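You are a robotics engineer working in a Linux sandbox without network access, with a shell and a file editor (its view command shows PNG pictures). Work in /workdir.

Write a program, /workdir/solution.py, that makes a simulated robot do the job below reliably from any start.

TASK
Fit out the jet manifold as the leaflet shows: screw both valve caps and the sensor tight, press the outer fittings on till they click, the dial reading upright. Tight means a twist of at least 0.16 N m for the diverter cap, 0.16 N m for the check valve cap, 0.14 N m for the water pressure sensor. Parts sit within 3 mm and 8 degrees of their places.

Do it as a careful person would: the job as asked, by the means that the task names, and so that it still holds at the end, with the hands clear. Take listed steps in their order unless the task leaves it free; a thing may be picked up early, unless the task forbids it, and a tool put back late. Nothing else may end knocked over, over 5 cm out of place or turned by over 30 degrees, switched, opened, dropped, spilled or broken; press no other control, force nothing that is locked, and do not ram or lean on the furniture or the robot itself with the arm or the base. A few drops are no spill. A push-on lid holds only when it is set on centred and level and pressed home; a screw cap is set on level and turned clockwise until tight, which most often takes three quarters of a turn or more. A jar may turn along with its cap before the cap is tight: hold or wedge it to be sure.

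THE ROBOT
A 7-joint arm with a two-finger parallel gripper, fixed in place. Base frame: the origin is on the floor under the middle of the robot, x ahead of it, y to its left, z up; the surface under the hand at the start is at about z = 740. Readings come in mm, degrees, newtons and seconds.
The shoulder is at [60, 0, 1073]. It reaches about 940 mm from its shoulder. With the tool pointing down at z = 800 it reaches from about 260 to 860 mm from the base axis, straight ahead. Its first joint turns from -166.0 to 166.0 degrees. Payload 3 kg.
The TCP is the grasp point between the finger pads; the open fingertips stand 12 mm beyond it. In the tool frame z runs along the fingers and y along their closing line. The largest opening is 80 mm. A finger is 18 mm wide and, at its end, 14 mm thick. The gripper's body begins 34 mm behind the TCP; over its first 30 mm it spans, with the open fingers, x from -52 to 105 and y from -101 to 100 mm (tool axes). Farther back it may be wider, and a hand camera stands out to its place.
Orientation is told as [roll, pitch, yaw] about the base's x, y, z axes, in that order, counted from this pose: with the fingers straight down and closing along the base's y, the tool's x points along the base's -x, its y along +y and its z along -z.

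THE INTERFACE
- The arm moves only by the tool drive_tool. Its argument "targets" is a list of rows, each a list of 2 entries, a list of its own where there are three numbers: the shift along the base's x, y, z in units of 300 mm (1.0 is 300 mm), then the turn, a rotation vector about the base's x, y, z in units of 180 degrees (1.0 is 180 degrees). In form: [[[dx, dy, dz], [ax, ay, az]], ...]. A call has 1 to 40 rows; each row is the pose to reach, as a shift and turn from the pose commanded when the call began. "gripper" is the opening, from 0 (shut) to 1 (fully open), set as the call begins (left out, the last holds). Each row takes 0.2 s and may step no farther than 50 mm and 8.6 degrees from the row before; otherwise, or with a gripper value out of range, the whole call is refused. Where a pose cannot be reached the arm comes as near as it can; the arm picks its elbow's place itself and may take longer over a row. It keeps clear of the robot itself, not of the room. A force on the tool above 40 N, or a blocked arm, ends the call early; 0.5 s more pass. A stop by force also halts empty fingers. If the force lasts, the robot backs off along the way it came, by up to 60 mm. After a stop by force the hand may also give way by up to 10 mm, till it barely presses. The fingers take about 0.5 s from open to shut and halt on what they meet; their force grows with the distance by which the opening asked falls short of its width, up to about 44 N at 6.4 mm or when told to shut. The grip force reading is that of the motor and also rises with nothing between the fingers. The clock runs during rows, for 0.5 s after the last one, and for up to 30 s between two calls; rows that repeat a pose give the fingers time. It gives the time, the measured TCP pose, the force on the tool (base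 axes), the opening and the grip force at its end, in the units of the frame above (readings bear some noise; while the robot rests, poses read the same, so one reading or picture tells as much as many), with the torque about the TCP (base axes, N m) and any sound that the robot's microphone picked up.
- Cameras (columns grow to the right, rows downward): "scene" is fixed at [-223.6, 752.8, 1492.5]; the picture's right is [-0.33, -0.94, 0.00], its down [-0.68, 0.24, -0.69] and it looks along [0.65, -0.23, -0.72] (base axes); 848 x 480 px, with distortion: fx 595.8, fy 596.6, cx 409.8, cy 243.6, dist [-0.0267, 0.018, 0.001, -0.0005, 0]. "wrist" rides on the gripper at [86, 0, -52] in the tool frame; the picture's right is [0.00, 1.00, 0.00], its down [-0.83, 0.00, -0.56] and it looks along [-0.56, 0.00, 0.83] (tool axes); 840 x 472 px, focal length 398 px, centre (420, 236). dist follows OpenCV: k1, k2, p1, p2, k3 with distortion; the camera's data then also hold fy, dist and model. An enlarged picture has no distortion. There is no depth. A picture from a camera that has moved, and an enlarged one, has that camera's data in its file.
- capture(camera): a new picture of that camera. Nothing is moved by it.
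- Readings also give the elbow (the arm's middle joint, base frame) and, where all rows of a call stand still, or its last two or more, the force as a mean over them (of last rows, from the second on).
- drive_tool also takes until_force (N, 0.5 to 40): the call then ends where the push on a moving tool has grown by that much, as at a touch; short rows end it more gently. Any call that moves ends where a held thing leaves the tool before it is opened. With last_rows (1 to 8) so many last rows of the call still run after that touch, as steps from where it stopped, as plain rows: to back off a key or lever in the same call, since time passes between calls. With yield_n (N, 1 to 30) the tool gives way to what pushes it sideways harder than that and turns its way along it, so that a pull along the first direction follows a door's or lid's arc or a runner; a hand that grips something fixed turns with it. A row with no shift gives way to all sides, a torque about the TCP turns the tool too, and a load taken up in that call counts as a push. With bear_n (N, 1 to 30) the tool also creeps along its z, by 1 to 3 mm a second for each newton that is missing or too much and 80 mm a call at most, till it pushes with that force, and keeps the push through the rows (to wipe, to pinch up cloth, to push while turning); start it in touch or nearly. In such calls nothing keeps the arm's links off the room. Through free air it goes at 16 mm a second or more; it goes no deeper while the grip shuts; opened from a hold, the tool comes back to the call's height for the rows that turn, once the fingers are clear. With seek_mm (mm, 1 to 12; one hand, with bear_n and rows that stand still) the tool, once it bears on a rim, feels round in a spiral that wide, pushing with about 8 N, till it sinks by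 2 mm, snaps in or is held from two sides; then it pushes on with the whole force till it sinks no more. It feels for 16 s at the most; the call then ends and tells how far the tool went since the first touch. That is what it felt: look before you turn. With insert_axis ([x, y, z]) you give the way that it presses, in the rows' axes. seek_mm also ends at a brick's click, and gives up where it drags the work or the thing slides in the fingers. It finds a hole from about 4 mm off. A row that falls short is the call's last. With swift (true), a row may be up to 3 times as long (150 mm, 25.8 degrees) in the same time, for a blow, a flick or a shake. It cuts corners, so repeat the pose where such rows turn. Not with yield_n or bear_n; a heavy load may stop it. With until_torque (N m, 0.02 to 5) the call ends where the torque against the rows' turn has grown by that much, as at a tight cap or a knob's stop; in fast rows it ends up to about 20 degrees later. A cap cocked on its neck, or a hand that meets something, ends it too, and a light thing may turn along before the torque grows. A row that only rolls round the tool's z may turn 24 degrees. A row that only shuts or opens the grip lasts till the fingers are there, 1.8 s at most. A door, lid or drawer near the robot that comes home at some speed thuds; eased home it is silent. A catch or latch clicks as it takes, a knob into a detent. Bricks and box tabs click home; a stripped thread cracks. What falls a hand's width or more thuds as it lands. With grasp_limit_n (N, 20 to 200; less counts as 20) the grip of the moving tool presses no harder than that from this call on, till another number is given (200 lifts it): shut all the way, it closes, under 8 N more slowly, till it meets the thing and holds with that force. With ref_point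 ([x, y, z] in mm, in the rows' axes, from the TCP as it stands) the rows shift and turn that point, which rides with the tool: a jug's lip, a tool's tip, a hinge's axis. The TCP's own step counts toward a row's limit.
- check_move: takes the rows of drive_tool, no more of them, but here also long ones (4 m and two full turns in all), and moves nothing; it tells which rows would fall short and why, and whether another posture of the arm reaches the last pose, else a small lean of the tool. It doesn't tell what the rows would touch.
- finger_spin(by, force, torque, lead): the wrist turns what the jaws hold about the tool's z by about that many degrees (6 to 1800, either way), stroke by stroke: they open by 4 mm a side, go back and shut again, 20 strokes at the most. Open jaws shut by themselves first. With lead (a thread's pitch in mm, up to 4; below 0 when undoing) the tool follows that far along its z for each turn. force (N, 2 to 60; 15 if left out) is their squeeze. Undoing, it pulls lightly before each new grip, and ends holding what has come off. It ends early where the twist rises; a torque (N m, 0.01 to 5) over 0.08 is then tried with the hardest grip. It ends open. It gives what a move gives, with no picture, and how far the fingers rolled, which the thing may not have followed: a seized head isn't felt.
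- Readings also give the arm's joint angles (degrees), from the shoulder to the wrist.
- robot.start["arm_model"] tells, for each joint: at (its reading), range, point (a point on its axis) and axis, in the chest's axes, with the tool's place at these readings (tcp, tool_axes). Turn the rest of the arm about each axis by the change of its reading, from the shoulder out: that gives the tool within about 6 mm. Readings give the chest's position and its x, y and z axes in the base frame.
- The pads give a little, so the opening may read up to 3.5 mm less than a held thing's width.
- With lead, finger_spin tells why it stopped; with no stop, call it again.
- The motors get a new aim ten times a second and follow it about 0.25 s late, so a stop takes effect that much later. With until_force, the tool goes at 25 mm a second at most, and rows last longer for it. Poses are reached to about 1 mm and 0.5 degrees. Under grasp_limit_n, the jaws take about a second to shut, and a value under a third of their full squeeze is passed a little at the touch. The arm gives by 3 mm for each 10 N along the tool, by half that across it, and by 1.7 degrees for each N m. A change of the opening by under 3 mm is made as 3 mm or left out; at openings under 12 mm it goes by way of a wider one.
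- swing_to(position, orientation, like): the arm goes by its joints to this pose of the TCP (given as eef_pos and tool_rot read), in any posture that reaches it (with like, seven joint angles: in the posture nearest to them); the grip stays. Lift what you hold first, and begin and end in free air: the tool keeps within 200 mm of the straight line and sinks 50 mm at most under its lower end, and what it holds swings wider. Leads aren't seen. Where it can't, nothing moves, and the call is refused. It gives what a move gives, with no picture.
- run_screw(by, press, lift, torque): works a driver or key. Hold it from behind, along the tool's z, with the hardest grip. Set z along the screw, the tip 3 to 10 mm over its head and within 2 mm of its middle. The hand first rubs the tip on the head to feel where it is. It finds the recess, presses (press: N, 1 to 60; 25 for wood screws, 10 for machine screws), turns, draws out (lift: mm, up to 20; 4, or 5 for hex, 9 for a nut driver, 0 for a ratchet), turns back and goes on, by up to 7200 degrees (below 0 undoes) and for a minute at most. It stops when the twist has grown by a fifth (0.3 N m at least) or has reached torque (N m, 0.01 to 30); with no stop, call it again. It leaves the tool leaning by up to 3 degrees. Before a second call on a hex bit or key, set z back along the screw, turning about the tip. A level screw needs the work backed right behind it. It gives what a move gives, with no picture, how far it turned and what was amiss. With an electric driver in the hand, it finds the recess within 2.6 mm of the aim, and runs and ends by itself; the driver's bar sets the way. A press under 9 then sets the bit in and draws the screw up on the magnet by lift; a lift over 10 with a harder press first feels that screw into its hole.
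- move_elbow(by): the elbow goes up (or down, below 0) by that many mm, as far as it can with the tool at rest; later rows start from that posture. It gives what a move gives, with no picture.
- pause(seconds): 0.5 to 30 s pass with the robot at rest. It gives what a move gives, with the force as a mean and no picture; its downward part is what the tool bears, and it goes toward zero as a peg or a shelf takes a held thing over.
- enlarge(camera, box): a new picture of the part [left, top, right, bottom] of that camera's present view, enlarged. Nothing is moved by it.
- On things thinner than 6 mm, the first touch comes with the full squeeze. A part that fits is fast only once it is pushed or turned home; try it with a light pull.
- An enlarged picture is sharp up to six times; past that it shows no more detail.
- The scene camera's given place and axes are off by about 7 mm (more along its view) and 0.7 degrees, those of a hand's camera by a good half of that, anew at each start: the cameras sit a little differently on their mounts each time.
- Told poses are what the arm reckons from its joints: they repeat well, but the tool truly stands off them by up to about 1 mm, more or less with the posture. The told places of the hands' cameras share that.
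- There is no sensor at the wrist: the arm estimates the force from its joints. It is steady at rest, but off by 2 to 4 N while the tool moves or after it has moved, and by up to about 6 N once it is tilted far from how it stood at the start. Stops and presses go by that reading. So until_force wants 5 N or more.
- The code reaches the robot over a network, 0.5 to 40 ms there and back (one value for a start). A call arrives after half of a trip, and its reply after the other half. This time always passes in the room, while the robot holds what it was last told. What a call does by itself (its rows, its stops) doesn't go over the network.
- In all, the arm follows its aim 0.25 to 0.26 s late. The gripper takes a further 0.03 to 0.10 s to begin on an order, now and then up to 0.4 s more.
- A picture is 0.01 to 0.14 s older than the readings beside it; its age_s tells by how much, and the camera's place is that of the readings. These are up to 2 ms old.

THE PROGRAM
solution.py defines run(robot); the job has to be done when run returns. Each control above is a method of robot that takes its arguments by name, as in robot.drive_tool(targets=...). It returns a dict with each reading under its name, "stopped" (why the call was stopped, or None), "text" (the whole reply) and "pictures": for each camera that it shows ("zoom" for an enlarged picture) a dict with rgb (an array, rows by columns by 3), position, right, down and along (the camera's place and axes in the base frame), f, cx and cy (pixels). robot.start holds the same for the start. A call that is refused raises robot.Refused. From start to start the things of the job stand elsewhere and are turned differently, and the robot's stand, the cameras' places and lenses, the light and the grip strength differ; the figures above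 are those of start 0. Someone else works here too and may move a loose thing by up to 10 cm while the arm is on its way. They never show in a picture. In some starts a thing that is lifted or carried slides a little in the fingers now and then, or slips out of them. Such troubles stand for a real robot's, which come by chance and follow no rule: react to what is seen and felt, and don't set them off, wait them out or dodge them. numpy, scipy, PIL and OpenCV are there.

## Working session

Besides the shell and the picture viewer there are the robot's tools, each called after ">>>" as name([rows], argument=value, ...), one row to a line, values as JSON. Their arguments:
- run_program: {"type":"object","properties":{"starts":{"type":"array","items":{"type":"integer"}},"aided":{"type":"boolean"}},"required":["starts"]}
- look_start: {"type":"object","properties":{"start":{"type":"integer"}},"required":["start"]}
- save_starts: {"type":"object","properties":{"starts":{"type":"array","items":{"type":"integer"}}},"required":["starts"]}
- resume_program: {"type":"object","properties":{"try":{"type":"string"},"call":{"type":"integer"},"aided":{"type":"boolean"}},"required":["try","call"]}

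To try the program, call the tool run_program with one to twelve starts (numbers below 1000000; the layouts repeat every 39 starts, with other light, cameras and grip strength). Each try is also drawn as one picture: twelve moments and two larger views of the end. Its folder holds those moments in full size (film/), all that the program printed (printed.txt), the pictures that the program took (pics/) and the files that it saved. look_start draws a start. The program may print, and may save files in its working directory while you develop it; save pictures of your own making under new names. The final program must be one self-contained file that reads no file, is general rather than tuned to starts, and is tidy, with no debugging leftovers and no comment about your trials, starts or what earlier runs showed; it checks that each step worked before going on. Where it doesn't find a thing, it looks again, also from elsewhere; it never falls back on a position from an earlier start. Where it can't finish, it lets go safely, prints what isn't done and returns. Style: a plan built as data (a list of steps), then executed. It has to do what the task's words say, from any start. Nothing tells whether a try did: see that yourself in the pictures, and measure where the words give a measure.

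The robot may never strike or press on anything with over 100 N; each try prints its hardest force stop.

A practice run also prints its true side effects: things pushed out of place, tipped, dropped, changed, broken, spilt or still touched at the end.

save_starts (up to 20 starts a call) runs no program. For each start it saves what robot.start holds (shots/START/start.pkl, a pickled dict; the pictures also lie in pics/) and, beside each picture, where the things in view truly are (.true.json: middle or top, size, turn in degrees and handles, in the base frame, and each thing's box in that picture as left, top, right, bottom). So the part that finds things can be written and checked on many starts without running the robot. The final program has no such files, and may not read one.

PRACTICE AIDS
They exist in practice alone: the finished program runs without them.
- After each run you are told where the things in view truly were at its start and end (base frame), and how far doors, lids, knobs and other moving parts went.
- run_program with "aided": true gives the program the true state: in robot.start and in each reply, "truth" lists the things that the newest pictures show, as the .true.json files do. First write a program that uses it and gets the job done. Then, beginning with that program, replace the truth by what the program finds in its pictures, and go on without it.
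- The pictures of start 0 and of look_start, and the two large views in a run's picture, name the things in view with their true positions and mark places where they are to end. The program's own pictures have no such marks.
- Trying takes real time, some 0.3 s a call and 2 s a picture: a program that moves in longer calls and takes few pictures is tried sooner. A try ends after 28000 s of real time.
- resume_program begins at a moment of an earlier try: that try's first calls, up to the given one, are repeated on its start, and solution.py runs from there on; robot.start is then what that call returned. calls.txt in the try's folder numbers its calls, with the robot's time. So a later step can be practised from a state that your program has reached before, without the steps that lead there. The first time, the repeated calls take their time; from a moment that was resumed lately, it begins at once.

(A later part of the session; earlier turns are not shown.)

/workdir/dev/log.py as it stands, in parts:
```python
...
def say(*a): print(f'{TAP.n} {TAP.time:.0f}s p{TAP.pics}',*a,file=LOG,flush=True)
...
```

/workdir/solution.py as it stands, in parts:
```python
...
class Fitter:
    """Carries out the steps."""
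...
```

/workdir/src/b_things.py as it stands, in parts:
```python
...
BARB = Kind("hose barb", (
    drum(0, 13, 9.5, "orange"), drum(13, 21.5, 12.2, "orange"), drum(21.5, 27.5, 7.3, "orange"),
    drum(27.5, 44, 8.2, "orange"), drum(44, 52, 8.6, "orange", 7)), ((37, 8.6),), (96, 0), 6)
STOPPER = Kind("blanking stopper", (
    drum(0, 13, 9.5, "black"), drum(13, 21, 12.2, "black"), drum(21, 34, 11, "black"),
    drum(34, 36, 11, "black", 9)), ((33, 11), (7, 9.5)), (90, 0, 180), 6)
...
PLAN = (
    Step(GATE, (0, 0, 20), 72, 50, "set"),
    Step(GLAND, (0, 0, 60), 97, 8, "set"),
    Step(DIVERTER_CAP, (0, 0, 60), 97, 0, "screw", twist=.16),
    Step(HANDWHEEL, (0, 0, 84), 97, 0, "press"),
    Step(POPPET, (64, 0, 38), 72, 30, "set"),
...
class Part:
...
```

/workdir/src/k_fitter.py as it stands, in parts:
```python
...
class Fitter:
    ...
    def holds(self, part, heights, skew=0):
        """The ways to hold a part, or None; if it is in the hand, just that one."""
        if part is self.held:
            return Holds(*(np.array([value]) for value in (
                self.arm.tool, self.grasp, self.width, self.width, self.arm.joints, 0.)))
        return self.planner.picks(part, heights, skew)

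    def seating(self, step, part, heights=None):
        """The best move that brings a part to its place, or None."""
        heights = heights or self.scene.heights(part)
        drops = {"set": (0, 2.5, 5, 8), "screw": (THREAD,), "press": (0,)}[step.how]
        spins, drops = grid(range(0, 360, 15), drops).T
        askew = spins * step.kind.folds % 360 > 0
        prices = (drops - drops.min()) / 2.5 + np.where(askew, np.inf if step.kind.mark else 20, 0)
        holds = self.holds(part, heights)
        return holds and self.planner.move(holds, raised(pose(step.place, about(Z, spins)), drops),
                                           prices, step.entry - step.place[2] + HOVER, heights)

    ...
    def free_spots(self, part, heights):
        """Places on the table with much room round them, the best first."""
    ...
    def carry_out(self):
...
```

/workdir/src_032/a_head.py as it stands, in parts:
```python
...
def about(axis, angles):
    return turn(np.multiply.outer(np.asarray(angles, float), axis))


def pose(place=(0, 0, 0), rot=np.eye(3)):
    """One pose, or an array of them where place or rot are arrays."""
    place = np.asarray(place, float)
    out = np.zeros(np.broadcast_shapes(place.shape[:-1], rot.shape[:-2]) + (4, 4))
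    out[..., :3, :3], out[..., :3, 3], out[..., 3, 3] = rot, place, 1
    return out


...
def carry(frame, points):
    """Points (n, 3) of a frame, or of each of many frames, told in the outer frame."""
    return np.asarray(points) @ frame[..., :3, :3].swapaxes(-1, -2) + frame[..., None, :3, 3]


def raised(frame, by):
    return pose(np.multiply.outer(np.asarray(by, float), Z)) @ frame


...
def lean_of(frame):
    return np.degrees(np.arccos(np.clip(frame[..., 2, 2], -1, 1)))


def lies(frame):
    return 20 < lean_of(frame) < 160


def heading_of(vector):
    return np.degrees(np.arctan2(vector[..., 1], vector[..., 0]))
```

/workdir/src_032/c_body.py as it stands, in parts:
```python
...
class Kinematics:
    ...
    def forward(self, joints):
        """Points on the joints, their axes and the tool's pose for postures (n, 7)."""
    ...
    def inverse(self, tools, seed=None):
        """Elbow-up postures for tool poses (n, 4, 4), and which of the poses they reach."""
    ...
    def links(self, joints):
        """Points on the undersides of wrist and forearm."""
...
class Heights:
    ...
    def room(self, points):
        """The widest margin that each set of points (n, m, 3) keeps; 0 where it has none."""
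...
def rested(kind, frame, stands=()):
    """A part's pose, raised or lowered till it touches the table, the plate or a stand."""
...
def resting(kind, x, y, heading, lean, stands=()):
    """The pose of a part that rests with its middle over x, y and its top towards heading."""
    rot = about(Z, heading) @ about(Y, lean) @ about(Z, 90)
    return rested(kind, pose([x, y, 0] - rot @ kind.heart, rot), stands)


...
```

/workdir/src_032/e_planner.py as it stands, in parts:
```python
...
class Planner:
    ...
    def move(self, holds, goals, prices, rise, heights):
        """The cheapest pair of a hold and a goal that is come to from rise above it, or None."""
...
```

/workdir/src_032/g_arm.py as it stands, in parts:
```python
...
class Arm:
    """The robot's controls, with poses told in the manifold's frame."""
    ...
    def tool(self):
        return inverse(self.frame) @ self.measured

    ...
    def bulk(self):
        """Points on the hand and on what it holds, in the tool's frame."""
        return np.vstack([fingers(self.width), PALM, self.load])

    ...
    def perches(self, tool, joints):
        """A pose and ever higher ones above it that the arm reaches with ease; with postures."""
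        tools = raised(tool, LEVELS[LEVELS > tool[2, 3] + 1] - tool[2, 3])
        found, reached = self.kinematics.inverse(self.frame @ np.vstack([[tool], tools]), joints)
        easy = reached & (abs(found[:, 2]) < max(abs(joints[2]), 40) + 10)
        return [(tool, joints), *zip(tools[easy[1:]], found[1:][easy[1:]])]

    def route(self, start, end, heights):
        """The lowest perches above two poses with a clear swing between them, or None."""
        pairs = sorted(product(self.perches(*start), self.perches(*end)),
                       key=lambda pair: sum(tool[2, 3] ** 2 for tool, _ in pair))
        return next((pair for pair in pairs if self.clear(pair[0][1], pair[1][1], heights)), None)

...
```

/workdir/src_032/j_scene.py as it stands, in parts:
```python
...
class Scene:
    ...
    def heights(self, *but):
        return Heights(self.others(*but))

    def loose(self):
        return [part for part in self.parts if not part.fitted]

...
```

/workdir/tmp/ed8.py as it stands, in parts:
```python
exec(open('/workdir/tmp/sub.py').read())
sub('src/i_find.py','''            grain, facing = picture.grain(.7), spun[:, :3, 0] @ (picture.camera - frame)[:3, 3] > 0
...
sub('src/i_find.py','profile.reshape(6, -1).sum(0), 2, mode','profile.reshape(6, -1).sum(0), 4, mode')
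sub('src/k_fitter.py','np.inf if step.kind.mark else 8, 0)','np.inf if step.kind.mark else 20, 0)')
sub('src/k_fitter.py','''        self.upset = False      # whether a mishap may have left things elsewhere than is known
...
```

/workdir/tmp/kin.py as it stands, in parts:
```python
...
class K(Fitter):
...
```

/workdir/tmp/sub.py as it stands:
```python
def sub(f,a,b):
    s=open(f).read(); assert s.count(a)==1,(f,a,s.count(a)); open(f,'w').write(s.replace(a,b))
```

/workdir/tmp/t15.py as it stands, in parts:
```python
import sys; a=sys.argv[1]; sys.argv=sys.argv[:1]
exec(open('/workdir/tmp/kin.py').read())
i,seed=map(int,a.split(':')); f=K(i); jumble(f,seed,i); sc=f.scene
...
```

```bash
cd /workdir && cat > tmp/k13.py <<'EOF'
__name__='x'
exec(open('/workdir/tmp/kin.py').read())
P=builtins.print
i=int(sys.argv[1]); f=K(i); P('robot in M',inverse(f.arm.frame)[:2,3].round())
steps=[s for s in PLAN if s.kind in (BARB,STOPPER)]; P([(s.kind.name,s.place) for s in steps])
last=[s for s in PLAN if s.kind is BARB][-1]
# fit all before the last barb
for s in PLAN[:PLAN.index(last)]:
    p=next(p for p in f.scene.loose() if p.kind is s.kind); p.pose,p.fitted=pose(s.place),True
part=next(p for p in f.scene.loose() if p.kind is BARB); H=f.scene.heights(part)
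for spot in f.free_spots(part,H):
    row=[]
    for rest,heads in ((96,range(0,360,45)),(0,[0])):
        for h in heads:
            left=Part(BARB,resting(BARB,*spot,h,rest)); m=f.seating(last,left,H)
            row.append(f'{rest}/{h}:'+(f'{m.cost:.1f}' if m else '-'))
    P(spot,*row)
    part.pose=resting(BARB,*spot,90,96)
    for hd in range(0,360,45):
        part.pose=resting(BARB,*spot,hd,96); holds=f.holds(part,H)
        goals=resting(BARB,*spot,0,0)@pose(rot=about(Z,range(0,360,30)))
        m=f.planner.move(holds,goals,np.zeros(len(goals)),30,H); P(' stand-up from',hd,m and round(m.cost,1),end=';')
    P()
EOF
python3 tmp/k13.py 13; python3 tmp/k13.py 17; grep -n "def tips_into" -A14 src/c_body.py; grep -n "def settled" -A12 src/c_body.py
```

```text
robot in M [ 137. -715.]
[('hose barb', (108, 0, 58)), ('hose barb', (142, 0, 58)), ('blanking stopper', (176, 0, 58)), ('hose barb', (210, 0, 58))]
[ 290. -180.] 96/0:5.4 96/45:5.3 96/90:5.2 96/135:5.4 96/180:5.7 96/225:- 96/270:- 96/315:7.5 0/0:0.1
 stand-up from 0 7.2; stand-up from 45 7.1; stand-up from 90 7.1; stand-up from 135 None; stand-up from 180 None; stand-up from 225 None; stand-up from 270 None; stand-up from 315 7.9;
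[ 270. -190.] 96/0:5.3 96/45:5.2 96/90:5.2 96/135:5.3 96/180:5.4 96/225:- 96/270:- 96/315:7.6 0/0:0.1
 stand-up from 0 7.2; stand-up from 45 7.1; stand-up from 90 7.2; stand-up from 135 None; stand-up from 180 None; stand-up from 225 None; stand-up from 270 None; stand-up from 315 None;
[ 290. -210.] 96/0:5.4 96/45:5.3 96/90:5.0 96/135:5.1 96/180:5.3 96/225:- 96/270:- 96/315:7.3 0/0:0.1
 stand-up from 0 7.1; stand-up from 45 7.1; stand-up from 90 7.1; stand-up from 135 None; stand-up from 180 None; stand-up from 225 None; stand-up from 270 None; stand-up from 315 7.5;
robot in M [ 137. -665.]
[('hose barb', (108, 0, 58)), ('hose barb', (142, 0, 58)), ('blanking stopper', (176, 0, 58)), ('hose barb', (210, 0, 58))]
[ 260. -200.] 96/0:5.1 96/45:4.9 96/90:4.9 96/135:5.0 96/180:5.1 96/225:- 96/270:- 96/315:5.0 0/0:0.2
 stand-up from 0 6.9; stand-up from 45 6.8; stand-up from 90 7.4; stand-up from 135 None; stand-up from 180 None; stand-up from 225 None; stand-up from 270 None; stand-up from 315 7.0;
[ 280. -190.] 96/0:5.1 96/45:4.9 96/90:4.9 96/135:5.0 96/180:5.1 96/225:- 96/270:- 96/315:5.0 0/0:0.1
 stand-up from 0 7.1; stand-up from 45 7.0; stand-up from 90 7.0; stand-up from 135 None; stand-up from 180 None; stand-up from 225 None; stand-up from 270 None; stand-up from 315 7.2;
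[ 290. -210.] 96/0:5.0 96/45:4.9 96/90:4.9 96/135:5.0 96/180:5.0 96/225:- 96/270:- 96/315:5.0 0/0:0.2
 stand-up from 0 7.0; stand-up from 45 7.0; stand-up from 90 7.0; stand-up from 135 None; stand-up from 180 None; stand-up from 225 None; stand-up from 270 None; stand-up from 315 7.2;
149:def tips_into(kind, rest):
150-    """Leans beyond a rest at which a part may be let go, and will safely tip back into it."""
151-    leans = rest + np.arange(0, 70, 2)
152-    heights = -carry(pose(rot=about(Y, leans)), kind.corners - kind.heart)[..., 2].min(1)
153-    brink = leans[3 + np.argmin(np.append(np.diff(heights[3:]) > 0, False))]
154-    return np.arange(min(brink - 9, rest + 54), rest + 5, -14)
155-
156-
157-def settled(kind, frame, goal):
158-    """The pose that a part tips into when it is let go on the table, about as goal has it."""
159-    rest = max(rest for rest in kind.rests if rest < lean_of(goal) + 1)
160-    points = carry(frame, kind.corners)
161-    pivot = pose(points[points[:, 2].argmin()], about(Z, heading_of(frame[:3, 2])))
162-    return rested(kind, pivot @ pose(rot=about(Y, rest - lean_of(frame))) @ inverse(pivot) @ frame)
157:def settled(kind, frame, goal):
158-    """The pose that a part tips into when it is let go on the table, about as goal has it."""
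159-    rest = max(rest for rest in kind.rests if rest < lean_of(goal) + 1)
160-    points = carry(frame, kind.corners)
161-    pivot = pose(points[points[:, 2].argmin()], about(Z, heading_of(frame[:3, 2])))
162-    return rested(kind, pivot @ pose(rot=about(Y, rest - lean_of(frame))) @ inverse(pivot) @ frame)
```

```bash
cd /workdir && sed -n 128,148p src/c_body.py && grep -n "def wrap" -A4 src/a_head.py && grep -n "def heading_of" -A4 src/a_head.py
```

```text
def rested(kind, frame, stands=()):
    """A part's pose, raised or lowered till it touches the table, the plate or a stand."""
    points = carry(frame, kind.skin)
    floors = np.zeros(len(points))
    in_hole = (np.hypot(*kind.skin.T[:2]) < 6) & (lean_of(frame) < 20)
    for top, borne in ((PLATE, True), *product(stands, [~in_hole])):
        sides = top.corners[[2, 4]] - top.corners[0]
        along = (points - top.corners[0]) @ unit(sides).T
        over = ((along > 2) & (along < np.linalg.norm(sides, axis=1) - 2)).all(1)
        floors[over & borne] = top.corners[-1, 2]
    return raised(frame, (floors - points[:, 2]).max())


def resting(kind, x, y, heading, lean, stands=()):
    """The pose of a part that rests with its middle over x, y and its top towards heading."""
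    rot = about(Z, heading) @ about(Y, lean) @ about(Z, 90)
    return rested(kind, pose([x, y, 0] - rot @ kind.heart, rot), stands)


34:def wrap(angle, period=360):
35-    return (angle + period / 2) % period - period / 2
36-
37-
38-def turn(vector):
94:def heading_of(vector):
95-    return np.degrees(np.arctan2(vector[..., 1], vector[..., 0]))
96-
97-
```

```bash
cd /workdir && cat > tmp/ed9.py <<'EOF'
exec(open('/workdir/tmp/sub.py').read())
sub('src/c_body.py','''    return rested(kind, pivot @ pose(rot=about(Y, rest - lean_of(frame))) @ inverse(pivot) @ frame)
''','''    frame = pivot @ pose(rot=about(Y, rest - lean_of(frame))) @ inverse(pivot) @ frame
    if kind.folds == 6 and lies(frame):     # a hexagon rolls on to a flat
        return resting(kind, *carry(frame, [kind.heart])[0, :2], heading_of(frame[:3, 2]), rest)
    return rested(kind, frame)
''')
sub('src/k_fitter.py','np.inf if step.kind.mark else 20, 0)','np.inf if step.kind.mark else 12, 0)')
EOF
python3 tmp/ed9.py; (python3 tmp/kin.py $(seq 0 2 38) > tmp/kinA.txt 2>&1 & python3 tmp/kin.py 13 17 33 35 37 1 3 5 7 9 11 15 19 21 23 25 27 29 31 > tmp/kinB.txt 2>&1; wait); sort -n tmp/kinA.txt tmp/kinB.txt | sed 's/s: barb/b/g' | cut -c1-200
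```

```text
Still running in the background as job /tmp/bash_jobs.1000/ffcf48114c61 (pid 19163).
```

```bash
cat /tmp/bash_jobs.1000/ffcf48114c61/stdout
```

```text
0 ok 84s s:opper b b s:ensor
1 ok 58s b s:opper b s:ensor
2 ok 51s b b s:ensor
3 ok 69s s:oppet s:opper b b s:ensor
4 ok 58s b s:opper b
5 ok 51s s:ensor b s:opper b
6 ok 77s s:ensor b s:opper b
7 ok 54s b b s:opper b s:ensor
8 ok 38s b s:ensor
9 ok 48s s:opper b b s:ensor
10 ok 63s b b b s:ensor
11 ok 43s b s:opper b
12 ok 48s b b b
13 ok 98s b b b s:opper b s:ensor
14 ok 50s s:e cap b b s:ensor
15 ok 74s s:ensor b b s:opper b
16 ok 57s s:ensor b b s:opper
17 ok 67s b b b b s:ensor
18 ok 56s b s:pring b s:opper s:ensor
19 ok 45s b b s:opper s:gauge
20 ok 58s s:ensor b s:opper b s:n cap
21 ok 56s b b b s:ensor
22 ok 48s b s:opper b s:ensor
23 ok 35s b s:ensor
24 ok 68s s:wheel s:opper b b s:ensor <drain cap: the arm has no clear way>
25 ok 57s b b s:opper b
26 ok 37s s:wheel b s:ensor
27 ok 73s s:wheel b b s:opper b s:ensor
28 ok 95s b s:gauge b s:opper b s:ensor
29 ok 44s b s:opper b
30 ok 65s b b s:opper b s:ensor
31 ok 61s b b b s:ensor
32 ok 61s b b s:opper s:ensor
33 ok 67s b b b s:ensor
34 ok 46s b b s:ensor
35 ok 100s s: gate s:pring b s:opper b b s:gauge s:ensor
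36 ok 59s s:ensor b s:opper b
37 ok 39s s:pring b s:ensor
38 ok 57s b s:ensor s:opper
```

```bash
cd /workdir && cat src/g_arm.py
```

```text
# ---------------------------------------------------------------- driving the arm

LEVELS = np.array([110, 140, 170, 200, 240, 290, 350])      # heights that the hand may swing at
HUB = pose([90, -130, 260], DOWN)                           # a pose with free air all round


class Mishap(Exception):
    """Something went otherwise than planned; what was being done may be tried anew."""


class Rethink(Mishap):
    """A closer look has spoilt a plan; nothing has been touched."""


class Arm:
    """The robot's controls, with poses told in the manifold's frame."""

    def __init__(self, robot):
        self.robot, self.kinematics, self.frame = robot, Kinematics(robot.start), pose()
        self.heard = ""
        self.note(robot.start)
        self.aim = self.measured
        self.bound = self.tool              # where it has last set out for, or is stuck
        self.load = np.zeros((0, 3))        # points on what is held, in the tool's frame

    def note(self, reply):
        rot = Rotation.from_euler("xyz", reply["tool_rot"], degrees=True).as_matrix()
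        self.measured = pose(reply["eef_pos"], rot @ DOWN)
        self.joints, self.width = np.array(reply["joint angles"]), reply["grip_width"]
        self.force = np.array(reply.get("mean force", reply["wrist_force"]))
        self.stopped = reply["stopped"]
        self.heard += str(reply.get("heard", ""))

    @property
    def tool(self):
        return inverse(self.frame) @ self.measured

    @property
    def target(self):
        return inverse(self.frame) @ self.aim

    def tool_at(self, joints):
        return inverse(self.frame) @ self.kinematics.forward(joints[None])[2][0]

    def drive(self, goal, step=40, hold=0, opening=None, **options):
        """Go straight to a pose, by steps of so many mm; tell whether nothing stopped the arm."""
        goal = self.frame @ goal
        shift, spin = (goal - self.aim)[:3, 3], turn_of(goal[:3, :3] @ self.aim[:3, :3].T)
        count = math.ceil(max(np.linalg.norm(shift) / step, np.linalg.norm(spin) / 8, 1))
        count = min(count, 40 - hold)
        shares = np.minimum(np.arange(1, count + hold + 1) / count, 1)
        if opening is not None:
            options["gripper"] = float(min(opening / 80, 1))
        self.note(self.robot.drive_tool(targets=[
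            [(shift * share / 300).tolist(), (spin * share / 180).tolist()] for share in shares],
            **options))
        self.aim = self.measured if self.stopped else goal
        return not self.stopped

    def go(self, goal, **options):
        """Go straight through free air, and make sure of arriving."""
        for _ in range(2):
            if not self.drive(goal, **options):
                raise Mishap(self.stopped)
            if gap(self.tool, goal) < 4:
                return
            note("short", (self.tool - goal)[:3, 3].round(1), gap(self.tool, goal), goal[:3, 3].round(), self.joints.round(), self.force.round())
            self.aim = self.measured        # the robot's own aim is not told, and drifts in touch
        raise Mishap("the arm fell short")

    def grip(self, opening):
        self.drive(self.target, opening=opening, hold=1)

    def rest(self):
        self.note(self.robot.pause(seconds=.5))

    def feel_in(self):
        """Feel round for a hole under the held part and sink into it; else go back."""
        start = self.tool
        found = not self.drive(start, hold=2, bear_n=8, seek_mm=4, insert_axis=[0, 0, -1])
        self.aim = self.measured
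        if not found:
            self.drive(raised(start, (self.tool - start)[2, 3] + 1), step=3)

    def spin(self, by, torque):
        """One clockwise stroke of the fingers; tell how far they rolled and if the twist rose."""
        reply = self.robot.finger_spin(by=int(by), force=15, torque=torque, lead=3)
        self.note(reply)
        self.aim = self.measured
        return reply["fingers rolled"], "rose to the torque" in str(self.stopped)

    def swing(self, goal, joints, halvings=2):
        """Go by the joints to a pose; in stages where the robot finds no way by itself."""
        aim = self.frame @ goal
        angles = Rotation.from_matrix(aim[:3, :3] @ DOWN).as_euler("xyz", degrees=True)
        try:
            self.note(self.robot.swing_to(position=aim[:3, 3].tolist(), like=joints.tolist(),
                                          orientation=angles.tolist()))
        except self.robot.Refused:
            if not halvings:
                raise
            half = (self.joints + joints) / 2
            self.swing(self.tool_at(half), half, halvings - 1)
            return self.swing(goal, joints, halvings - 1)
        arrived = not self.stopped and gap(self.measured, aim) < 4
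        self.aim = aim if arrived else self.measured
        if not arrived:
            raise Mishap(self.stopped or "the arm fell short")

    def bulk(self):
        """Points on the hand and on what it holds, in the tool's frame."""
        return np.vstack([fingers(self.width), PALM, self.load])

    def clear(self, start, end, heights):
        """Whether hand, load and links keep off the room as the joints go from start to end."""
        joints, local = np.linspace(start, end, 25), inverse(self.frame)
        sags = 8 + 42 * (abs(end - start)[:6].max() > 60) * np.sin(np.linspace(0, np.pi, 25))
        hand = carry(raised(local @ self.kinematics.forward(joints)[2], -sags), self.bulk())
        links = carry(local, self.kinematics.links(joints))
        return min(heights.room(hand).min(), heights.room(links).min()) >= 10

    def perches(self, tool, joints):
        """A pose and ever higher ones above it that the arm reaches with ease; with postures."""
        tools = raised(tool, LEVELS[LEVELS > tool[2, 3] + 1] - tool[2, 3])
        found, reached = self.kinematics.inverse(self.frame @ np.vstack([[tool], tools]), joints)
        easy = reached & (abs(found[:, 2]) < max(abs(joints[2]), 40) + 10)
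        return [(tool, joints), *zip(tools[easy[1:]], found[1:][easy[1:]])]

    def route(self, start, end, heights):
        """The lowest perches above two poses with a clear swing between them, or None."""
        pairs = sorted(product(self.perches(*start), self.perches(*end)),
                       key=lambda pair: sum(tool[2, 3] ** 2 for tool, _ in pair))
        return next((pair for pair in pairs if self.clear(pair[0][1], pair[1][1], heights)), None)

    def hub(self, joints):
        """HUB and its posture, with the hand turned half way to how another posture has it."""
        posture = self.kinematics.inverse(self.frame @ HUB[None])[0][0]
        posture[6] = (self.joints[6] + joints[6]) / 2
        return self.tool_at(posture), posture

    def step_aside(self, end, heights):
        """Go a little way straight, to where there is a route to a pose; tell that, or None."""
        for shift in np.vstack([circle(55, 40, 8), circle(55, 0, 8)]):
            tools = pose(np.linspace(shift / 5, shift, 9)) @ self.tool
            joints, reached = self.kinematics.inverse(self.frame @ tools, self.joints)
            if reached.all() and heights.room(carry(tools, self.bulk())).min() >= 3 and (
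                    route := self.route((tools[-1], joints[-1]), end, heights)):
                self.go(tools[-1], step=15)
                return route
        self.bound = self.tool
        return None

    def travel(self, goal, joints, heights):
        """Rise as far as need be, swing over and sink to a pose; by way of HUB if need be."""
        self.bound = goal
        start, end = (self.tool, self.joints), (goal, joints)
        routes = [self.route(start, end, heights)]
        if None in routes:
            hub = self.hub(joints)
            routes = [self.route(start, hub, heights) or self.step_aside(hub, heights),
                      self.route(hub, end, heights)]
            note("hub", [r is not None for r in routes], self.tool[:3, 3].round(), goal[:3, 3].round(), self.joints.round(), joints.round())
        if None in routes:
            raise Mishap("the arm has no clear way")
        for (top, _), over in routes:
            if gap(top, self.tool) > 1:
                self.go(top)
            self.swing(*over)
        if gap(self.target, goal) > 1:
            self.go(goal)
```

```bash
cd /workdir && cat > tmp/k24.py <<'EOF'
__name__='x'
exec(open('/workdir/tmp/kin.py').read())
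import traceback
P=builtins.print
old=Arm.travel
def travel(s,goal,joints,heights):
    try: old(s,goal,joints,heights)
    except Mishap:
        P([f.name for f in traceback.extract_stack()][-5:])
        hub=s.hub(joints); P('from',s.tool[:3,3].round(),s.joints.round(),'to',goal[:3,3].round(),joints.round(),'lean',180-lean_of(goal),'width',s.width,len(s.load))
        P('start->hub',s.route((s.tool,s.joints),hub,heights) is not None,'hub->end',s.route(hub,(goal,joints),heights) is not None)
        for t,j in s.perches(goal,joints):
            J=np.linspace(hub[1],j,25); local=inverse(s.frame); sags=8+42*(abs(j-hub[1])[:6].max()>60)*np.sin(np.linspace(0,np.pi,25))
            hand=carry(raised(local@s.kinematics.forward(J)[2],-sags),s.bulk()); links=carry(local,s.kinematics.links(J))
            P(t[:3,3].round(),j.round(),heights.room(hand).round(),heights.room(links).round())
        raise
Arm.travel=travel
f=K(int(sys.argv[1])); f.carry_out(); P(out)
EOF
python3 tmp/k24.py 24; sed -n '/def room/,/^    def risk/p' src/c_body.py; tail -n 0 runs/032_start234/printed.txt; grep -n "swing_to\|pause" runs/032_start234/calls.txt | tail -n 3 | cut -c1-200
```

```text
['persist', 'fit', 'put_in', 'bring', 'travel']
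from [ 57. 134.  39.] [  12.   53.   -2.   89.   -2.   20. -170.] to [210. -52.  91.] [ -19.   23.   16.  137.    2.    4. -203.] lean 17.999999999999943 width 17.7 32
start->hub True hub->end False
[210. -52.  91.] [ -19.   23.   16.  137.    2.    4. -203.] [16. 16. 16. 16. 16. 16. 16. 16. 16. 16. 16. 16. 16. 16. 16. 16. 16. 10.  3.  6.  2.  0.  0.  3.  3.] [16. 16. 16. 16. 16. 16. 16. 16. 16. 16. 16. 16. 16. 16. 16. 16. 16. 16. 16. 16. 16. 16. 16. 16. 16.]
['s:wheel', 's:opper', 's: barb', 's: barb', 's:ensor', '<drain cap: the arm has no clear way>']
    def room(self, points):
        """The widest margin that each set of points (n, m, 3) keeps; 0 where it has none."""
        cells = np.clip(np.rint(points[..., :2] - self.CORNER), 0, self.SIZE - 1).astype(np.int32)
        cells, tenths = cells[..., 1] * self.SIZE[0] + cells[..., 0], points[..., 2] * 10
        room, clear = np.zeros(len(points)), np.arange(len(points))
        for heights, margin in zip(self.maps, self.MARGINS):
            clear = clear[(tenths[clear] >= heights.ravel()[cells[clear]]).all(1)]
            room[clear] = margin
        return room

    def risk(self, tools, opening):
662:662 1205.5 s pause
664:664 1206.9 s swing_to
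665:665 1208.0 s pause
```

```bash
cd /workdir && cat tmp/mk.sh && cat > dev/askew.py <<'EOF'
plain_put_in=Fitter.put_in; SPOILT=set()
def put_in(s,step,part):
    if part.kind.folds==6 and step.place not in SPOILT:
        SPOILT.add(step.place); part.pose=part.pose@pose(rot=about(Z,(18,-16,20,-14)[len(SPOILT)-1])); say('SPOIL',step.place)
    plain_put_in(s,step,part)
Fitter.put_in=put_in
EOF
cat dev/log.py dev/askew.py > dev/log_askew.py && sh tmp/mk.sh dev/log_askew.py && tail -n 8 solution.py | cut -c1-150
```

```text
#!/bin/bash
cd /workdir; for f in src/[a-x]_*.py "$@"; do cat $f; echo; echo; done > solution.py; python3 -c "import ast;ast.parse(open('solution.py').read())"
plain_put_in=Fitter.put_in; SPOILT=set()
def put_in(s,step,part):
    if part.kind.folds==6 and step.place not in SPOILT:
        SPOILT.add(step.place); part.pose=part.pose@pose(rot=about(Z,(18,-16,20,-14)[len(SPOILT)-1])); say('SPOIL',step.place)
    plain_put_in(s,step,part)
Fitter.put_in=put_in
```

>>> run_program(starts=[76,81,91,95,102,103], aided=true)

```text
start 76: the program ran to its end; ended at 1566 s after 951 calls; force stops 0; side effects: none; picture: runs/033_start76/film.png
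truly, at the start (base frame, mm): diverter gate middle [386.0, 776.0, 778.0], turned -102.0 degrees; stem gland middle [332.0, 535.0, 751.0], turned 168.0 degrees; check valve poppet middle [181.0, 701.0, 763.0], turned -129.0 degrees; coil spring middle [297.0, 723.0, 759.0], turned -103.0 degrees; diverter cap middle [604.0, 529.0, 748.0], turned 69.0 degrees; valve handwheel middle [216.0, 548.0, 752.0], turned -41.0 degrees; check valve cap middle [431.0, 388.0, 755.0], turned 168.0 degrees; hose barb middle [312.0, 421.0, 751.0], turned 36.0 degrees; hose barb middle [380.0, 437.0, 751.0], turned -40.0 degrees; hose barb middle [485.0, 269.0, 751.0], turned -123.0 degrees; blanking stopper middle [167.0, 514.0, 752.0], turned -21.0 degrees; pressure gauge middle [581.0, 417.0, 760.0], turned -134.0 degrees; water pressure sensor middle [528.0, 339.0, 755.0], turned -163.0 degrees; drain cap middle [252.0, 676.0, 750.0], turned -60.0 degrees
truly, at the end (base frame, mm): stem gland middle [339.0, 673.0, 811.0], turned -72.0 degrees; diverter cap middle [339.0, 673.0, 808.0], turned 87.0 degrees; valve handwheel middle [339.0, 673.0, 836.0], turned -90.0 degrees; check valve cap middle [384.0, 627.0, 815.0], turned -177.0 degrees; hose barb middle [487.0, 524.0, 824.0], turned -165.0 degrees; hose barb middle [439.0, 572.0, 824.0], turned 76.0 degrees; hose barb middle [415.0, 596.0, 824.0], turned -106.0 degrees; blanking stopper middle [463.0, 548.0, 816.0], turned -106.0 degrees; pressure gauge middle [464.0, 621.0, 806.0], turned -44.0 degrees; water pressure sensor middle [416.0, 525.0, 811.0], turned -105.0 degrees; drain cap middle [452.0, 489.0, 796.0], turned 46.0 degrees; gauge stand middle [537.0, 647.0, 748.0], turned -45.0 degrees; small capacitor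 middle [560.0, 282.0, 772.0], turned -45.0 degrees; manifold leaflet middle [575.0, 837.0, 873.0], turned -45.0 degrees
stem gland: stopped in row 2: the held thing left the tool; the commanded pose is now the measured one
hose barb: the hose barb is not seen to be home
hose barb: the held thing left the tool; the commanded pose is now the measured one
hose barb: the hose barb is not seen to be home
blanking stopper: the blanking stopper is not seen to be home
hose barb: the hose barb is not seen to be home
fitted 14 cpu 171

start 81: the program ran to its end; ended at 1515 s after 915 calls; force stops 0; side effects: none; picture: runs/033_start81/film.png
truly, at the start (base frame, mm): diverter gate middle [281.0, 751.0, 778.0], turned -35.0 degrees; stem gland middle [416.0, 746.0, 751.0], turned -39.0 degrees; check valve poppet middle [303.0, 836.0, 763.0], turned -48.0 degrees; coil spring middle [128.0, 696.0, 759.0], turned 66.0 degrees; diverter cap middle [525.0, 471.0, 748.0], turned -154.0 degrees; valve handwheel middle [314.0, 549.0, 752.0], turned -101.0 degrees; check valve cap middle [195.0, 680.0, 755.0], turned 119.0 degrees; hose barb middle [84.0, 546.0, 751.0], turned 144.0 degrees; hose barb middle [270.0, 430.0, 751.0], turned -108.0 degrees; hose barb middle [383.0, 402.0, 751.0], turned -92.0 degrees; blanking stopper middle [617.0, 408.0, 752.0], turned -42.0 degrees; pressure gauge middle [233.0, 604.0, 760.0], turned -62.0 degrees; water pressure sensor middle [528.0, 342.0, 755.0], turned 121.0 degrees; drain cap middle [565.0, 538.0, 750.0], turned 96.0 degrees
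truly, at the end (base frame, mm): stem gland middle [339.0, 673.0, 811.0], turned -38.0 degrees; diverter cap middle [339.0, 672.0, 808.0], turned 165.0 degrees; valve handwheel middle [339.0, 673.0, 836.0], turned -44.0 degrees; check valve cap middle [384.0, 627.0, 815.0], turned 108.0 degrees; hose barb middle [487.0, 524.0, 824.0], turned -164.0 degrees; hose barb middle [415.0, 596.0, 824.0], turned -106.0 degrees; hose barb middle [439.0, 572.0, 824.0], turned -105.0 degrees; blanking stopper middle [463.0, 548.0, 816.0], turned 75.0 degrees; pressure gauge middle [464.0, 621.0, 806.0], turned -47.0 degrees; water pressure sensor middle [416.0, 525.0, 811.0], turned -113.0 degrees; drain cap middle [452.0, 489.0, 796.0], turned 20.0 degrees; gauge stand middle [537.0, 647.0, 748.0], turned -45.0 degrees; small capacitor middle [560.0, 281.0, 772.0], turned -45.0 degrees; manifold leaflet middle [584.0, 821.0, 873.0], turned -45.0 degrees
truly, parts that move: bench grinder switch turns from -7 (shut) to 7 (open) degrees: -7 at the start, -7 to -7 on the way, -7 at the end; bench grinder wheels turns from 0 (shut) to 180 (open) degrees: 0 at the start, 0 to 0 on the way, 0 at the end
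stem gland: the held thing left the tool; the commanded pose is now the measured one
hose barb: the hose barb is not seen to be home
hose barb: the hose barb is not seen to be home
blanking stopper: the blanking stopper is not seen to be home
hose barb: the hose barb is not seen to be home
fitted 14 cpu 156

start 91: the program ran to its end; ended at 1487 s after 859 calls; force stops 0; side effects: none; picture: runs/033_start91/film.png
truly, at the start (base frame, mm): diverter gate middle [248.0, 621.0, 778.0], turned 144.0 degrees; stem gland middle [374.0, 768.0, 751.0], turned 134.0 degrees; check valve poppet middle [305.0, 651.0, 763.0], turned -154.0 degrees; coil spring middle [355.0, 702.0, 759.0], turned -156.0 degrees; diverter cap middle [448.0, 243.0, 748.0], turned -10.0 degrees; valve handwheel middle [417.0, 721.0, 752.0], turned -29.0 degrees; check valve cap middle [238.0, 429.0, 755.0], turned -122.0 degrees; hose barb middle [491.0, 686.0, 751.0], turned -36.0 degrees; hose barb middle [356.0, 513.0, 751.0], turned -118.0 degrees; hose barb middle [543.0, 324.0, 751.0], turned -131.0 degrees; blanking stopper middle [377.0, 358.0, 752.0], turned -20.0 degrees; pressure gauge middle [673.0, 468.0, 760.0], turned 171.0 degrees; water pressure sensor middle [314.0, 381.0, 755.0], turned 100.0 degrees; drain cap middle [597.0, 433.0, 750.0], turned 162.0 degrees
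truly, at the end (base frame, mm): stem gland middle [409.0, 602.0, 811.0], turned -107.0 degrees; diverter cap middle [409.0, 602.0, 808.0], turned 143.0 degrees; valve handwheel middle [409.0, 602.0, 836.0], turned 135.0 degrees; check valve cap middle [455.0, 556.0, 815.0], turned -14.0 degrees; hose barb middle [510.0, 501.0, 824.0], turned -105.0 degrees; hose barb middle [486.0, 525.0, 824.0], turned 135.0 degrees; hose barb middle [558.0, 453.0, 824.0], turned -165.0 degrees; blanking stopper middle [534.0, 477.0, 816.0], turned -105.0 degrees; pressure gauge middle [535.0, 550.0, 806.0], turned -44.0 degrees; water pressure sensor middle [486.0, 454.0, 811.0], turned -114.0 degrees; drain cap middle [523.0, 418.0, 796.0], turned 73.0 degrees; gauge stand middle [607.0, 576.0, 748.0], turned -45.0 degrees; small capacitor middle [631.0, 211.0, 772.0], turned -45.0 degrees; manifold leaflet middle [655.0, 751.0, 873.0], turned -45.0 degrees
hose barb: the hose barb is not seen to be home
blanking stopper: the blanking stopper is not seen to be home
hose barb: the hose barb is not seen to be home
fitted 14 cpu 163

start 95: the program ran to its end; ended at 1639 s after 945 calls; force stops 0; side effects: none; picture: runs/033_start95/film.png
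truly, at the start (base frame, mm): diverter gate middle [429.0, 57.0, 778.0], turned -97.0 degrees; stem gland middle [786.0, 166.0, 751.0], turned -164.0 degrees; check valve poppet middle [735.0, 243.0, 763.0], turned 66.0 degrees; coil spring middle [650.0, 203.0, 759.0], turned -34.0 degrees; diverter cap middle [470.0, -229.0, 748.0], turned -36.0 degrees; valve handwheel middle [601.0, 274.0, 752.0], turned 160.0 degrees; check valve cap middle [458.0, 255.0, 755.0], turned -66.0 degrees; hose barb middle [750.0, 102.0, 751.0], turned 175.0 degrees; hose barb middle [654.0, -165.0, 751.0], turned -119.0 degrees; hose barb middle [577.0, 42.0, 751.0], turned 169.0 degrees; blanking stopper middle [554.0, -113.0, 752.0], turned -45.0 degrees; pressure gauge middle [669.0, -247.0, 760.0], turned 11.0 degrees; water pressure sensor middle [546.0, 97.0, 755.0], turned 52.0 degrees; drain cap middle [512.0, 106.0, 750.0], turned 135.0 degrees
truly, at the end (base frame, mm): stem gland middle [665.0, 136.0, 811.0], turned 171.0 degrees; diverter cap middle [665.0, 136.0, 808.0], turned 160.0 degrees; valve handwheel middle [666.0, 136.0, 836.0], turned -90.0 degrees; check valve cap middle [665.0, 72.0, 815.0], turned 116.0 degrees; hose barb middle [665.0, 28.0, 824.0], turned -91.0 degrees; hose barb middle [665.0, -74.0, 824.0], turned 91.0 degrees; hose barb middle [665.0, -6.0, 824.0], turned 31.0 degrees; blanking stopper middle [665.0, -40.0, 816.0], turned -90.0 degrees; pressure gauge middle [717.0, 11.0, 806.0], turned -90.0 degrees; water pressure sensor middle [615.0, -23.0, 811.0], turned 77.0 degrees; drain cap middle [615.0, -74.0, 796.0], turned 15.0 degrees; gauge stand middle [787.0, -22.0, 748.0], turned -90.0 degrees; small capacitor middle [545.0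, -297.0, 772.0], turned -90.0 degrees; manifold leaflet middle [944.0, 68.0, 873.0], turned -90.0 degrees
diverter gate: found no way to take the hose barb
hose barb: the hose barb is not seen to be home
hose barb: the hose barb is not where it was
hose barb: the hose barb is not seen to be home
blanking stopper: the held thing left the tool; the commanded pose is now the measured one
hose barb: the hose barb is not seen to be home
fitted 14 cpu 189

start 102: the program ran to its end; ended at 1928 s after 1221 calls; force stops 0; side effects: none; picture: runs/033_start102/film.png
truly, at the start (base frame, mm): diverter gate middle [739.0, 309.0, 778.0], turned -177.0 degrees; stem gland middle [539.0, 233.0, 751.0], turned -75.0 degrees; check valve poppet middle [441.0, 95.0, 763.0], turned 121.0 degrees; coil spring middle [425.0, 214.0, 759.0], turned 136.0 degrees; diverter cap middle [565.0, -109.0, 748.0], turned -100.0 degrees; valve handwheel middle [808.0, 325.0, 752.0], turned -166.0 degrees; check valve cap middle [545.0, 302.0, 755.0], turned 173.0 degrees; hose barb middle [416.0, -174.0, 751.0], turned -1.0 degrees; hose barb middle [348.0, 233.0, 751.0], turned -50.0 degrees; hose barb middle [524.0, 112.0, 751.0], turned 129.0 degrees; blanking stopper middle [750.0, 120.0, 752.0], turned -7.0 degrees; pressure gauge middle [612.0, -207.0, 760.0], turned -154.0 degrees; water pressure sensor middle [761.0, 231.0, 755.0], turned 56.0 degrees; drain cap middle [801.0, 130.0, 750.0], turned 153.0 degrees
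truly, at the end (base frame, mm): stem gland middle [665.0, 186.0, 811.0], turned -76.0 degrees; diverter cap middle [665.0, 186.0, 808.0], turned -54.0 degrees; valve handwheel middle [665.0, 186.0, 836.0], turned -134.0 degrees; check valve cap middle [665.0, 122.0, 815.0], turned 176.0 degrees; hose barb middle [665.0, 78.0, 824.0], turned -150.0 degrees; hose barb middle [665.0, -24.0, 824.0], turned -150.0 degrees; hose barb middle [665.0, 44.0, 824.0], turned -150.0 degrees; blanking stopper middle [665.0, 10.0, 816.0], turned -151.0 degrees; pressure gauge middle [717.0, 61.0, 806.0], turned -91.0 degrees; water pressure sensor middle [615.0, 27.0, 811.0], turned -109.0 degrees; drain cap middle [615.0, -24.0, 796.0], turned 162.0 degrees; gauge stand middle [787.0, 28.0, 748.0], turned -90.0 degrees; small capacitor middle [545.0, -247.0, 772.0], turned -90.0 degrees; manifold leaflet middle [944.0, 118.0, 873.0], turned -90.0 degrees
coil spring: the coil spring is not where it was
hose barb: the hose barb is not seen to be home
hose barb: the hose barb is not seen to be home
blanking stopper: the blanking stopper is not seen to be home
blanking stopper: the blanking stopper did not click
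hose barb: the held thing left the tool; the commanded pose is now the measured one
hose barb: the hose barb is not seen to be home
drain cap: the arm has no clear way
drain cap: found no way to take the drain cap
drain cap: found no way to take the drain cap
fitted 14 cpu 208

start 103: the program ran to its end; ended at 1550 s after 937 calls; force stops 0; side effects: none; picture: runs/033_start103/film.png
truly, at the start (base frame, mm): diverter gate middle [472.0, -30.0, 778.0], turned -147.0 degrees; stem gland middle [799.0, 169.0, 751.0], turned -177.0 degrees; check valve poppet middle [429.0, 235.0, 763.0], turned 54.0 degrees; coil spring middle [566.0, 138.0, 759.0], turned -17.0 degrees; diverter cap middle [751.0, -144.0, 748.0], turned -4.0 degrees; valve handwheel middle [640.0, 221.0, 752.0], turned -116.0 degrees; check valve cap middle [555.0, 226.0, 755.0], turned 145.0 degrees; hose barb middle [583.0, -29.0, 752.0], turned 7.0 degrees; hose barb middle [797.0, 80.0, 751.0], turned -162.0 degrees; hose barb middle [486.0, -162.0, 751.0], turned -145.0 degrees; blanking stopper middle [664.0, -117.0, 752.0], turned -140.0 degrees; pressure gauge middle [583.0, -86.0, 760.0], turned -86.0 degrees; water pressure sensor middle [534.0, 67.0, 755.0], turned -174.0 degrees; drain cap middle [768.0, -236.0, 750.0], turned -74.0 degrees
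truly, at the end (base frame, mm): stem gland middle [665.0, 136.0, 811.0], turned -146.0 degrees; diverter cap middle [665.0, 136.0, 808.0], turned -62.0 degrees; valve handwheel middle [666.0, 136.0, 836.0], turned 135.0 degrees; check valve cap middle [665.0, 72.0, 815.0], turned -92.0 degrees; hose barb middle [665.0, -74.0, 824.0], turned 90.0 degrees; hose barb middle [665.0, 28.0, 824.0], turned -149.0 degrees; hose barb middle [665.0, -6.0, 824.0], turned -150.0 degrees; blanking stopper middle [665.0, -40.0, 816.0], turned 147.0 degrees; pressure gauge middle [717.0, 11.0, 806.0], turned -91.0 degrees; water pressure sensor middle [615.0, -23.0, 811.0], turned -117.0 degrees; drain cap middle [615.0, -74.0, 796.0], turned 45.0 degrees; gauge stand middle [787.0, -22.0, 748.0], turned -90.0 degrees; small capacitor middle [545.0, -297.0, 772.0], turned -90.0 degrees; manifold leaflet middle [944.0, 68.0, 873.0], turned -90.0 degrees
valve handwheel: the valve handwheel is not where it was
hose barb: the hose barb is not seen to be home
hose barb: the hose barb is not seen to be home
blanking stopper: the blanking stopper is not seen to be home
hose barb: the hose barb is not seen to be home
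fitted 14 cpu 172
```

```bash
cd /workdir && python3 tmp/final.py >/dev/null; n=$(grep -n "choose drain" runs/033_start102/log.txt | head -1 | cut -d: -f1); sed -n "$n,+48p" runs/033_start102/log.txt | cut -c1-210
```

```text
993 1633s p175 choose drain cap [7.7]
998 1641s p176 look in cap at(56.7 135.6 9.5) h18 moved(-0.5 0.9 -0.2)(0.0 0.0 0.0) err(-0.2 -0.4 -0.5) tilt 0/0 0.78 0.42
1002 1646s p177 reach in cap at(56.7 135.6 9.8) h18  err(-0.4 -0.5 -0.2) tilt 0/0 0.78 0.45
1003 1647s p177 shut in cap at(56.7 135.6 9.8) h18  err(-0.4 0.5 -0.2) tilt 0/0 19.10 19.00
1004 1648s p177 hub [True, False] [ 57. 133.  38.] [211. -52.  91.] [  12.   53.   -2.   89.   -4.   21. -166.] [ -19.   23.   16.  137.    2.    4. -203.]
1004 1648s p177 MISHAP the arm has no clear way
1009 1652s p178 slid 0.22877108 0.22877108 [-0.2  0.6  0.  -1. ]
1009 1652s p178 hover in cap at(57.0 135.4 44.3) h18 moved(-0.1 0.1 -0.3)(0.0 -0.5 0.0) err(-0.2 0.3 0.4) tilt 0/1 0.68
1014 1662s p179 slid 0.23464501 0.23464501 [ 0.   0.6  1.  -1. ]
1014 1662s p179 hover in cap at(29.9 -209.3 39.3) h18 moved(-0.1 0.0 -0.0)(0.0 0.4 0.0) err(1.2 0.2 0.9) tilt 1/0 0.76
1016 1666s p179 down in cap at(30.2 -209.6 9.5) h18  err(1.4 -0.5 0.1) tilt 0/0 -0.05
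1025 1675s p180 inspect in cap at(210.0 -50.0 55.7) h6  err(243.7 12.3 20.5) tilt 0/0 OFF 0.24 0.23 -0.79
1046 1699s p187 stock 14
1052 1709s p189 examine in cap at(30.3 -209.7 9.5) h2  err(1.3 0.3 -0.3) tilt 0/180 TILT 0.62 0.82 0.59 0.83
1052 1709s p189 choose drain cap [inf]
1052 1709s p189 detours [18.2]
1056 1722s p190 look in cap at(30.2 -209.8 9.5) h48 moved(-0.0 0.1 -0.0)(0.0 0.0 0.0) err(1.1 0.4 0.7) tilt 0/180 TILT 0.74 0.43
1060 1726s p191 reach in cap at(30.3 -209.9 9.1) h48  err(1.2 0.4 0.3) tilt 0/180 TILT 0.78 0.47
1061 1727s p191 shut in cap at(30.3 -209.9 9.1) h48  err(0.7 0.9 -0.4) tilt 1/180 TILT 19.10 19.00
1066 1735s p192 slid 0.26480877 0.26608637 [-1.2  0.3 -1.  -4. ]
1066 1735s p192 hover in cap at(29.4 -210.6 42.1) h27 moved(-0.6 -0.0 -0.7)(0.0 -0.2 0.0) err(0.4 0.6 0.0) tilt 75/105 TILT 0.72
1068 1739s p192 down in cap at(29.8 -209.9 11.6) h27  err(0.1 0.1 -0.4) tilt 75/105 TILT 0.43
1071 1742s p192 choose drain cap [7.4]
1077 1749s p193 look in cap at(30.0 -209.8 9.5) h42 moved(-1.8 0.2 -1.6)(120.1 0.7 -133.7) err(-0.2 0.6 -0.7) tilt 90/90 0.68 0.46
1083 1757s p194 look in cap at(28.9 -210.4 9.5) h42 moved(0.9 0.4 0.8)(119.9 0.7 -132.6) err(-0.2 -1.0 -0.6) tilt 90/90 0.66 0.43
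1089 1764s p195 look in cap at(30.3 -209.9 9.5) h42 moved(1.0 0.5 0.9)(-119.6 -0.2 131.9) err(-0.3 0.5 -0.7) tilt 90/90 0.71 0.46
1089 1764s p195 MISHAP found no way to take the drain cap
1089 1764s p195 choose drain cap [7.4]
1095 1772s p196 look in cap at(28.8 -210.5 9.5) h42 moved(1.0 0.6 0.9)(120.2 0.5 -132.4) err(-0.3 -1.1 -0.7) tilt 90/90 0.68 0.43
1101 1779s p197 look in cap at(30.0 -210.1 9.5) h42 moved(0.8 0.6 0.8)(-119.7 0.2 133.2) err(-0.1 0.5 -0.5) tilt 90/90 0.70 0.46
1107 1787s p198 look in cap at(29.2 -210.8 9.5) h42 moved(0.8 0.1 0.7)(-120.1 0.7 133.3) err(-0.3 -0.5 -0.6) tilt 90/90 0.67 0.43
1107 1787s p198 MISHAP found no way to take the drain cap
1116 1796s p199 inspect in cap at(210.0 -50.0 55.9) h6  err(244.4 12.6 21.0) tilt 90/0 OFF TILT 0.39 0.25 -0.79
1137 1820s p206 missing 0
1161 1856s p214 stock 14 in cap(29.0 -210.4 9.6)err(0.3 -1.0 -0.2) tilt 90/91
1167 1864s p216 examine in cap at(30.0 -209.5 9.5) h2  err(0.8 0.9 -0.3) tilt 90/90 0.59 0.64 0.82 0.69
1167 1864s p216 choose drain cap [7.9]
1171 1871s p217 look in cap at(29.8 -210.7 9.4) h24 moved(-0.9 0.7 0.5)(-0.1 -0.2 -0.3) err(0.0 0.2 -0.5) tilt 90/90 0.72 0.35
1175 1875s p218 reach in cap at(29.8 -210.8 9.7) h24  err(0.2 0.1 -0.2) tilt 90/90 0.77 0.12
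1176 1876s p218 shut in cap at(29.8 -210.8 9.7) h24  err(0.4 0.8 -1.4) tilt 90/90 19.50 19.00
1182 1886s p219 slid 0.27736217 0.2688264 [ 1.8  0.6 13.  -7. ]
1182 1886s p219 hover in cap at(209.7 -49.9 81.3) h66 moved(0.0 0.1 -0.1)(0.0 0.2 0.0) err(-0.5 -1.1 0.2) tilt 1/0 0.63
1183 1888s p219 entry in cap at(209.7 -49.9 73.8) h65  err(-0.9 -1.1 0.4) tilt 0/0
1184 1890s p219 touch in cap at(210.0 -50.0 57.2) h66  err(-0.6 -0.7 -0.4) tilt 0/0 47.70 46.00 0.00
1186 1892s p219 pressed 5.0 46.6 [-2.  2. 10.] 0
1194 1901s p220 inspect in cap at(210.0 -50.0 55.7) h6  err(0.9 -0.2 -0.3) tilt 0/0 0.15 0.70 0.49
1197 1904s p221 inspect dwheel at(0.1 0.1 100.1) h6  err(0.9 -0.1 1.0) tilt 0/0 spin -0 0.91 0.46 0.53
1200 1907s p222 inspect e barb at(107.8 0.1 82.9) h6  err(1.0 -0.4 1.4) tilt 0/0 spin -0 1.32 0.53 0.42
1203 1910s p223 inspect e barb at(141.9 0.1 82.8) h6  err(1.0 -0.2 1.2) tilt 0/0 spin -0 1.16 0.56 0.44
```

```bash
cd /workdir && for s in 76 102; do echo == $s; grep -n -B4 -A6 "MISHAP the held thing" runs/033_start$s/log.txt | cut -c1-190; done; grep -h "pop" runs/033_*/log.txt | wc -l; grep -h "^[0-9]* [0-9]*s p[0-9]* reach\( *barb\| opper\)" runs/033_*/log.txt | grep -o "spin -\?[0-9]*" | sort | uniq -c
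```

```text
== 76
150-440 796s p77 look e barb at(194.7 -135.0 11.9) h0 moved(0.2 0.2 0.0)(-0.0 0.9 -0.0) err(0.4 -0.9 0.7) tilt 96/95 0.69 0.50
151-444 800s p78 reach e barb at(194.7 -135.1 11.9) h1  err(0.3 -0.8 0.7) tilt 96/95 0.63 0.48
152-445 801s p78 shut e barb at(194.7 -135.1 11.9) h1  err(-0.5 -0.2 0.7) tilt 96/95 16.80 16.00
153-447 804s p78   ! swing_to None the held thing left the tool; the commanded pose is now the measured one
154:447 804s p78 MISHAP the held thing left the tool; the commanded pose is now the measured one
155-455 814s p79 inspect e barb at(141.9 -0.0 80.5) h6  err(24.0 23.6 -3.7) tilt 0/0 spin 21 OFF -1.17 0.37 -0.73
156-476 837s p86 stock 14
157-482 852s p88 examine e barb at(272.5 -194.1 11.7) h2  err(0.0 -0.0 0.5) tilt 96/96 0.58 0.82 0.34
158-488 861s p90 examine e barb at(156.6 -196.5 11.9) h2  err(0.2 0.1 0.6) tilt 96/97 0.62 0.85 0.38
159-488 861s p90 choose hose barb [inf inf]
160-488 861s p90 detours [7.8 8.4]
== 102
242-754 1208s p136 look e barb at(-49.5 -315.3 11.9) h9 moved(0.2 0.4 0.0)(-0.0 0.8 0.3) err(0.9 -0.3 1.1) tilt 96/95 0.63 0.52
243-758 1212s p137 reach e barb at(-49.3 -315.1 11.8) h10  err(0.9 -0.1 1.0) tilt 96/94 0.65 0.52
244-759 1214s p137 shut e barb at(-49.3 -315.1 11.8) h10  err(0.1 -0.7 0.8) tilt 96/94 16.80 16.00
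245-761 1217s p137   ! swing_to None the held thing left the tool; the commanded pose is now the measured one
246:761 1217s p137 MISHAP the held thing left the tool; the commanded pose is now the measured one
247-769 1229s p138 inspect e barb at(210.0 -0.0 81.2) h6  err(48.2 47.4 -5.3) tilt 0/0 spin 19 OFF -0.45 0.22 -0.78
248-790 1252s p145 stock 14
249-797 1266s p147 examine e barb at(-72.6 -228.9 11.9) h2  err(0.8 0.2 0.8) tilt 96/96 0.55 0.79 0.34
250-797 1266s p147 choose hose barb [5.1]
251-797 1266s p147 SPOIL (210, 0, 58)
252-801 1271s p148 look e barb at(-71.8 -228.1 11.9) h48 moved(-0.7 0.4 -0.8)(0.0 -0.2 -0.0) err(0.0 -1.2 1.2) tilt 96/96 0.64 0.50
78
```

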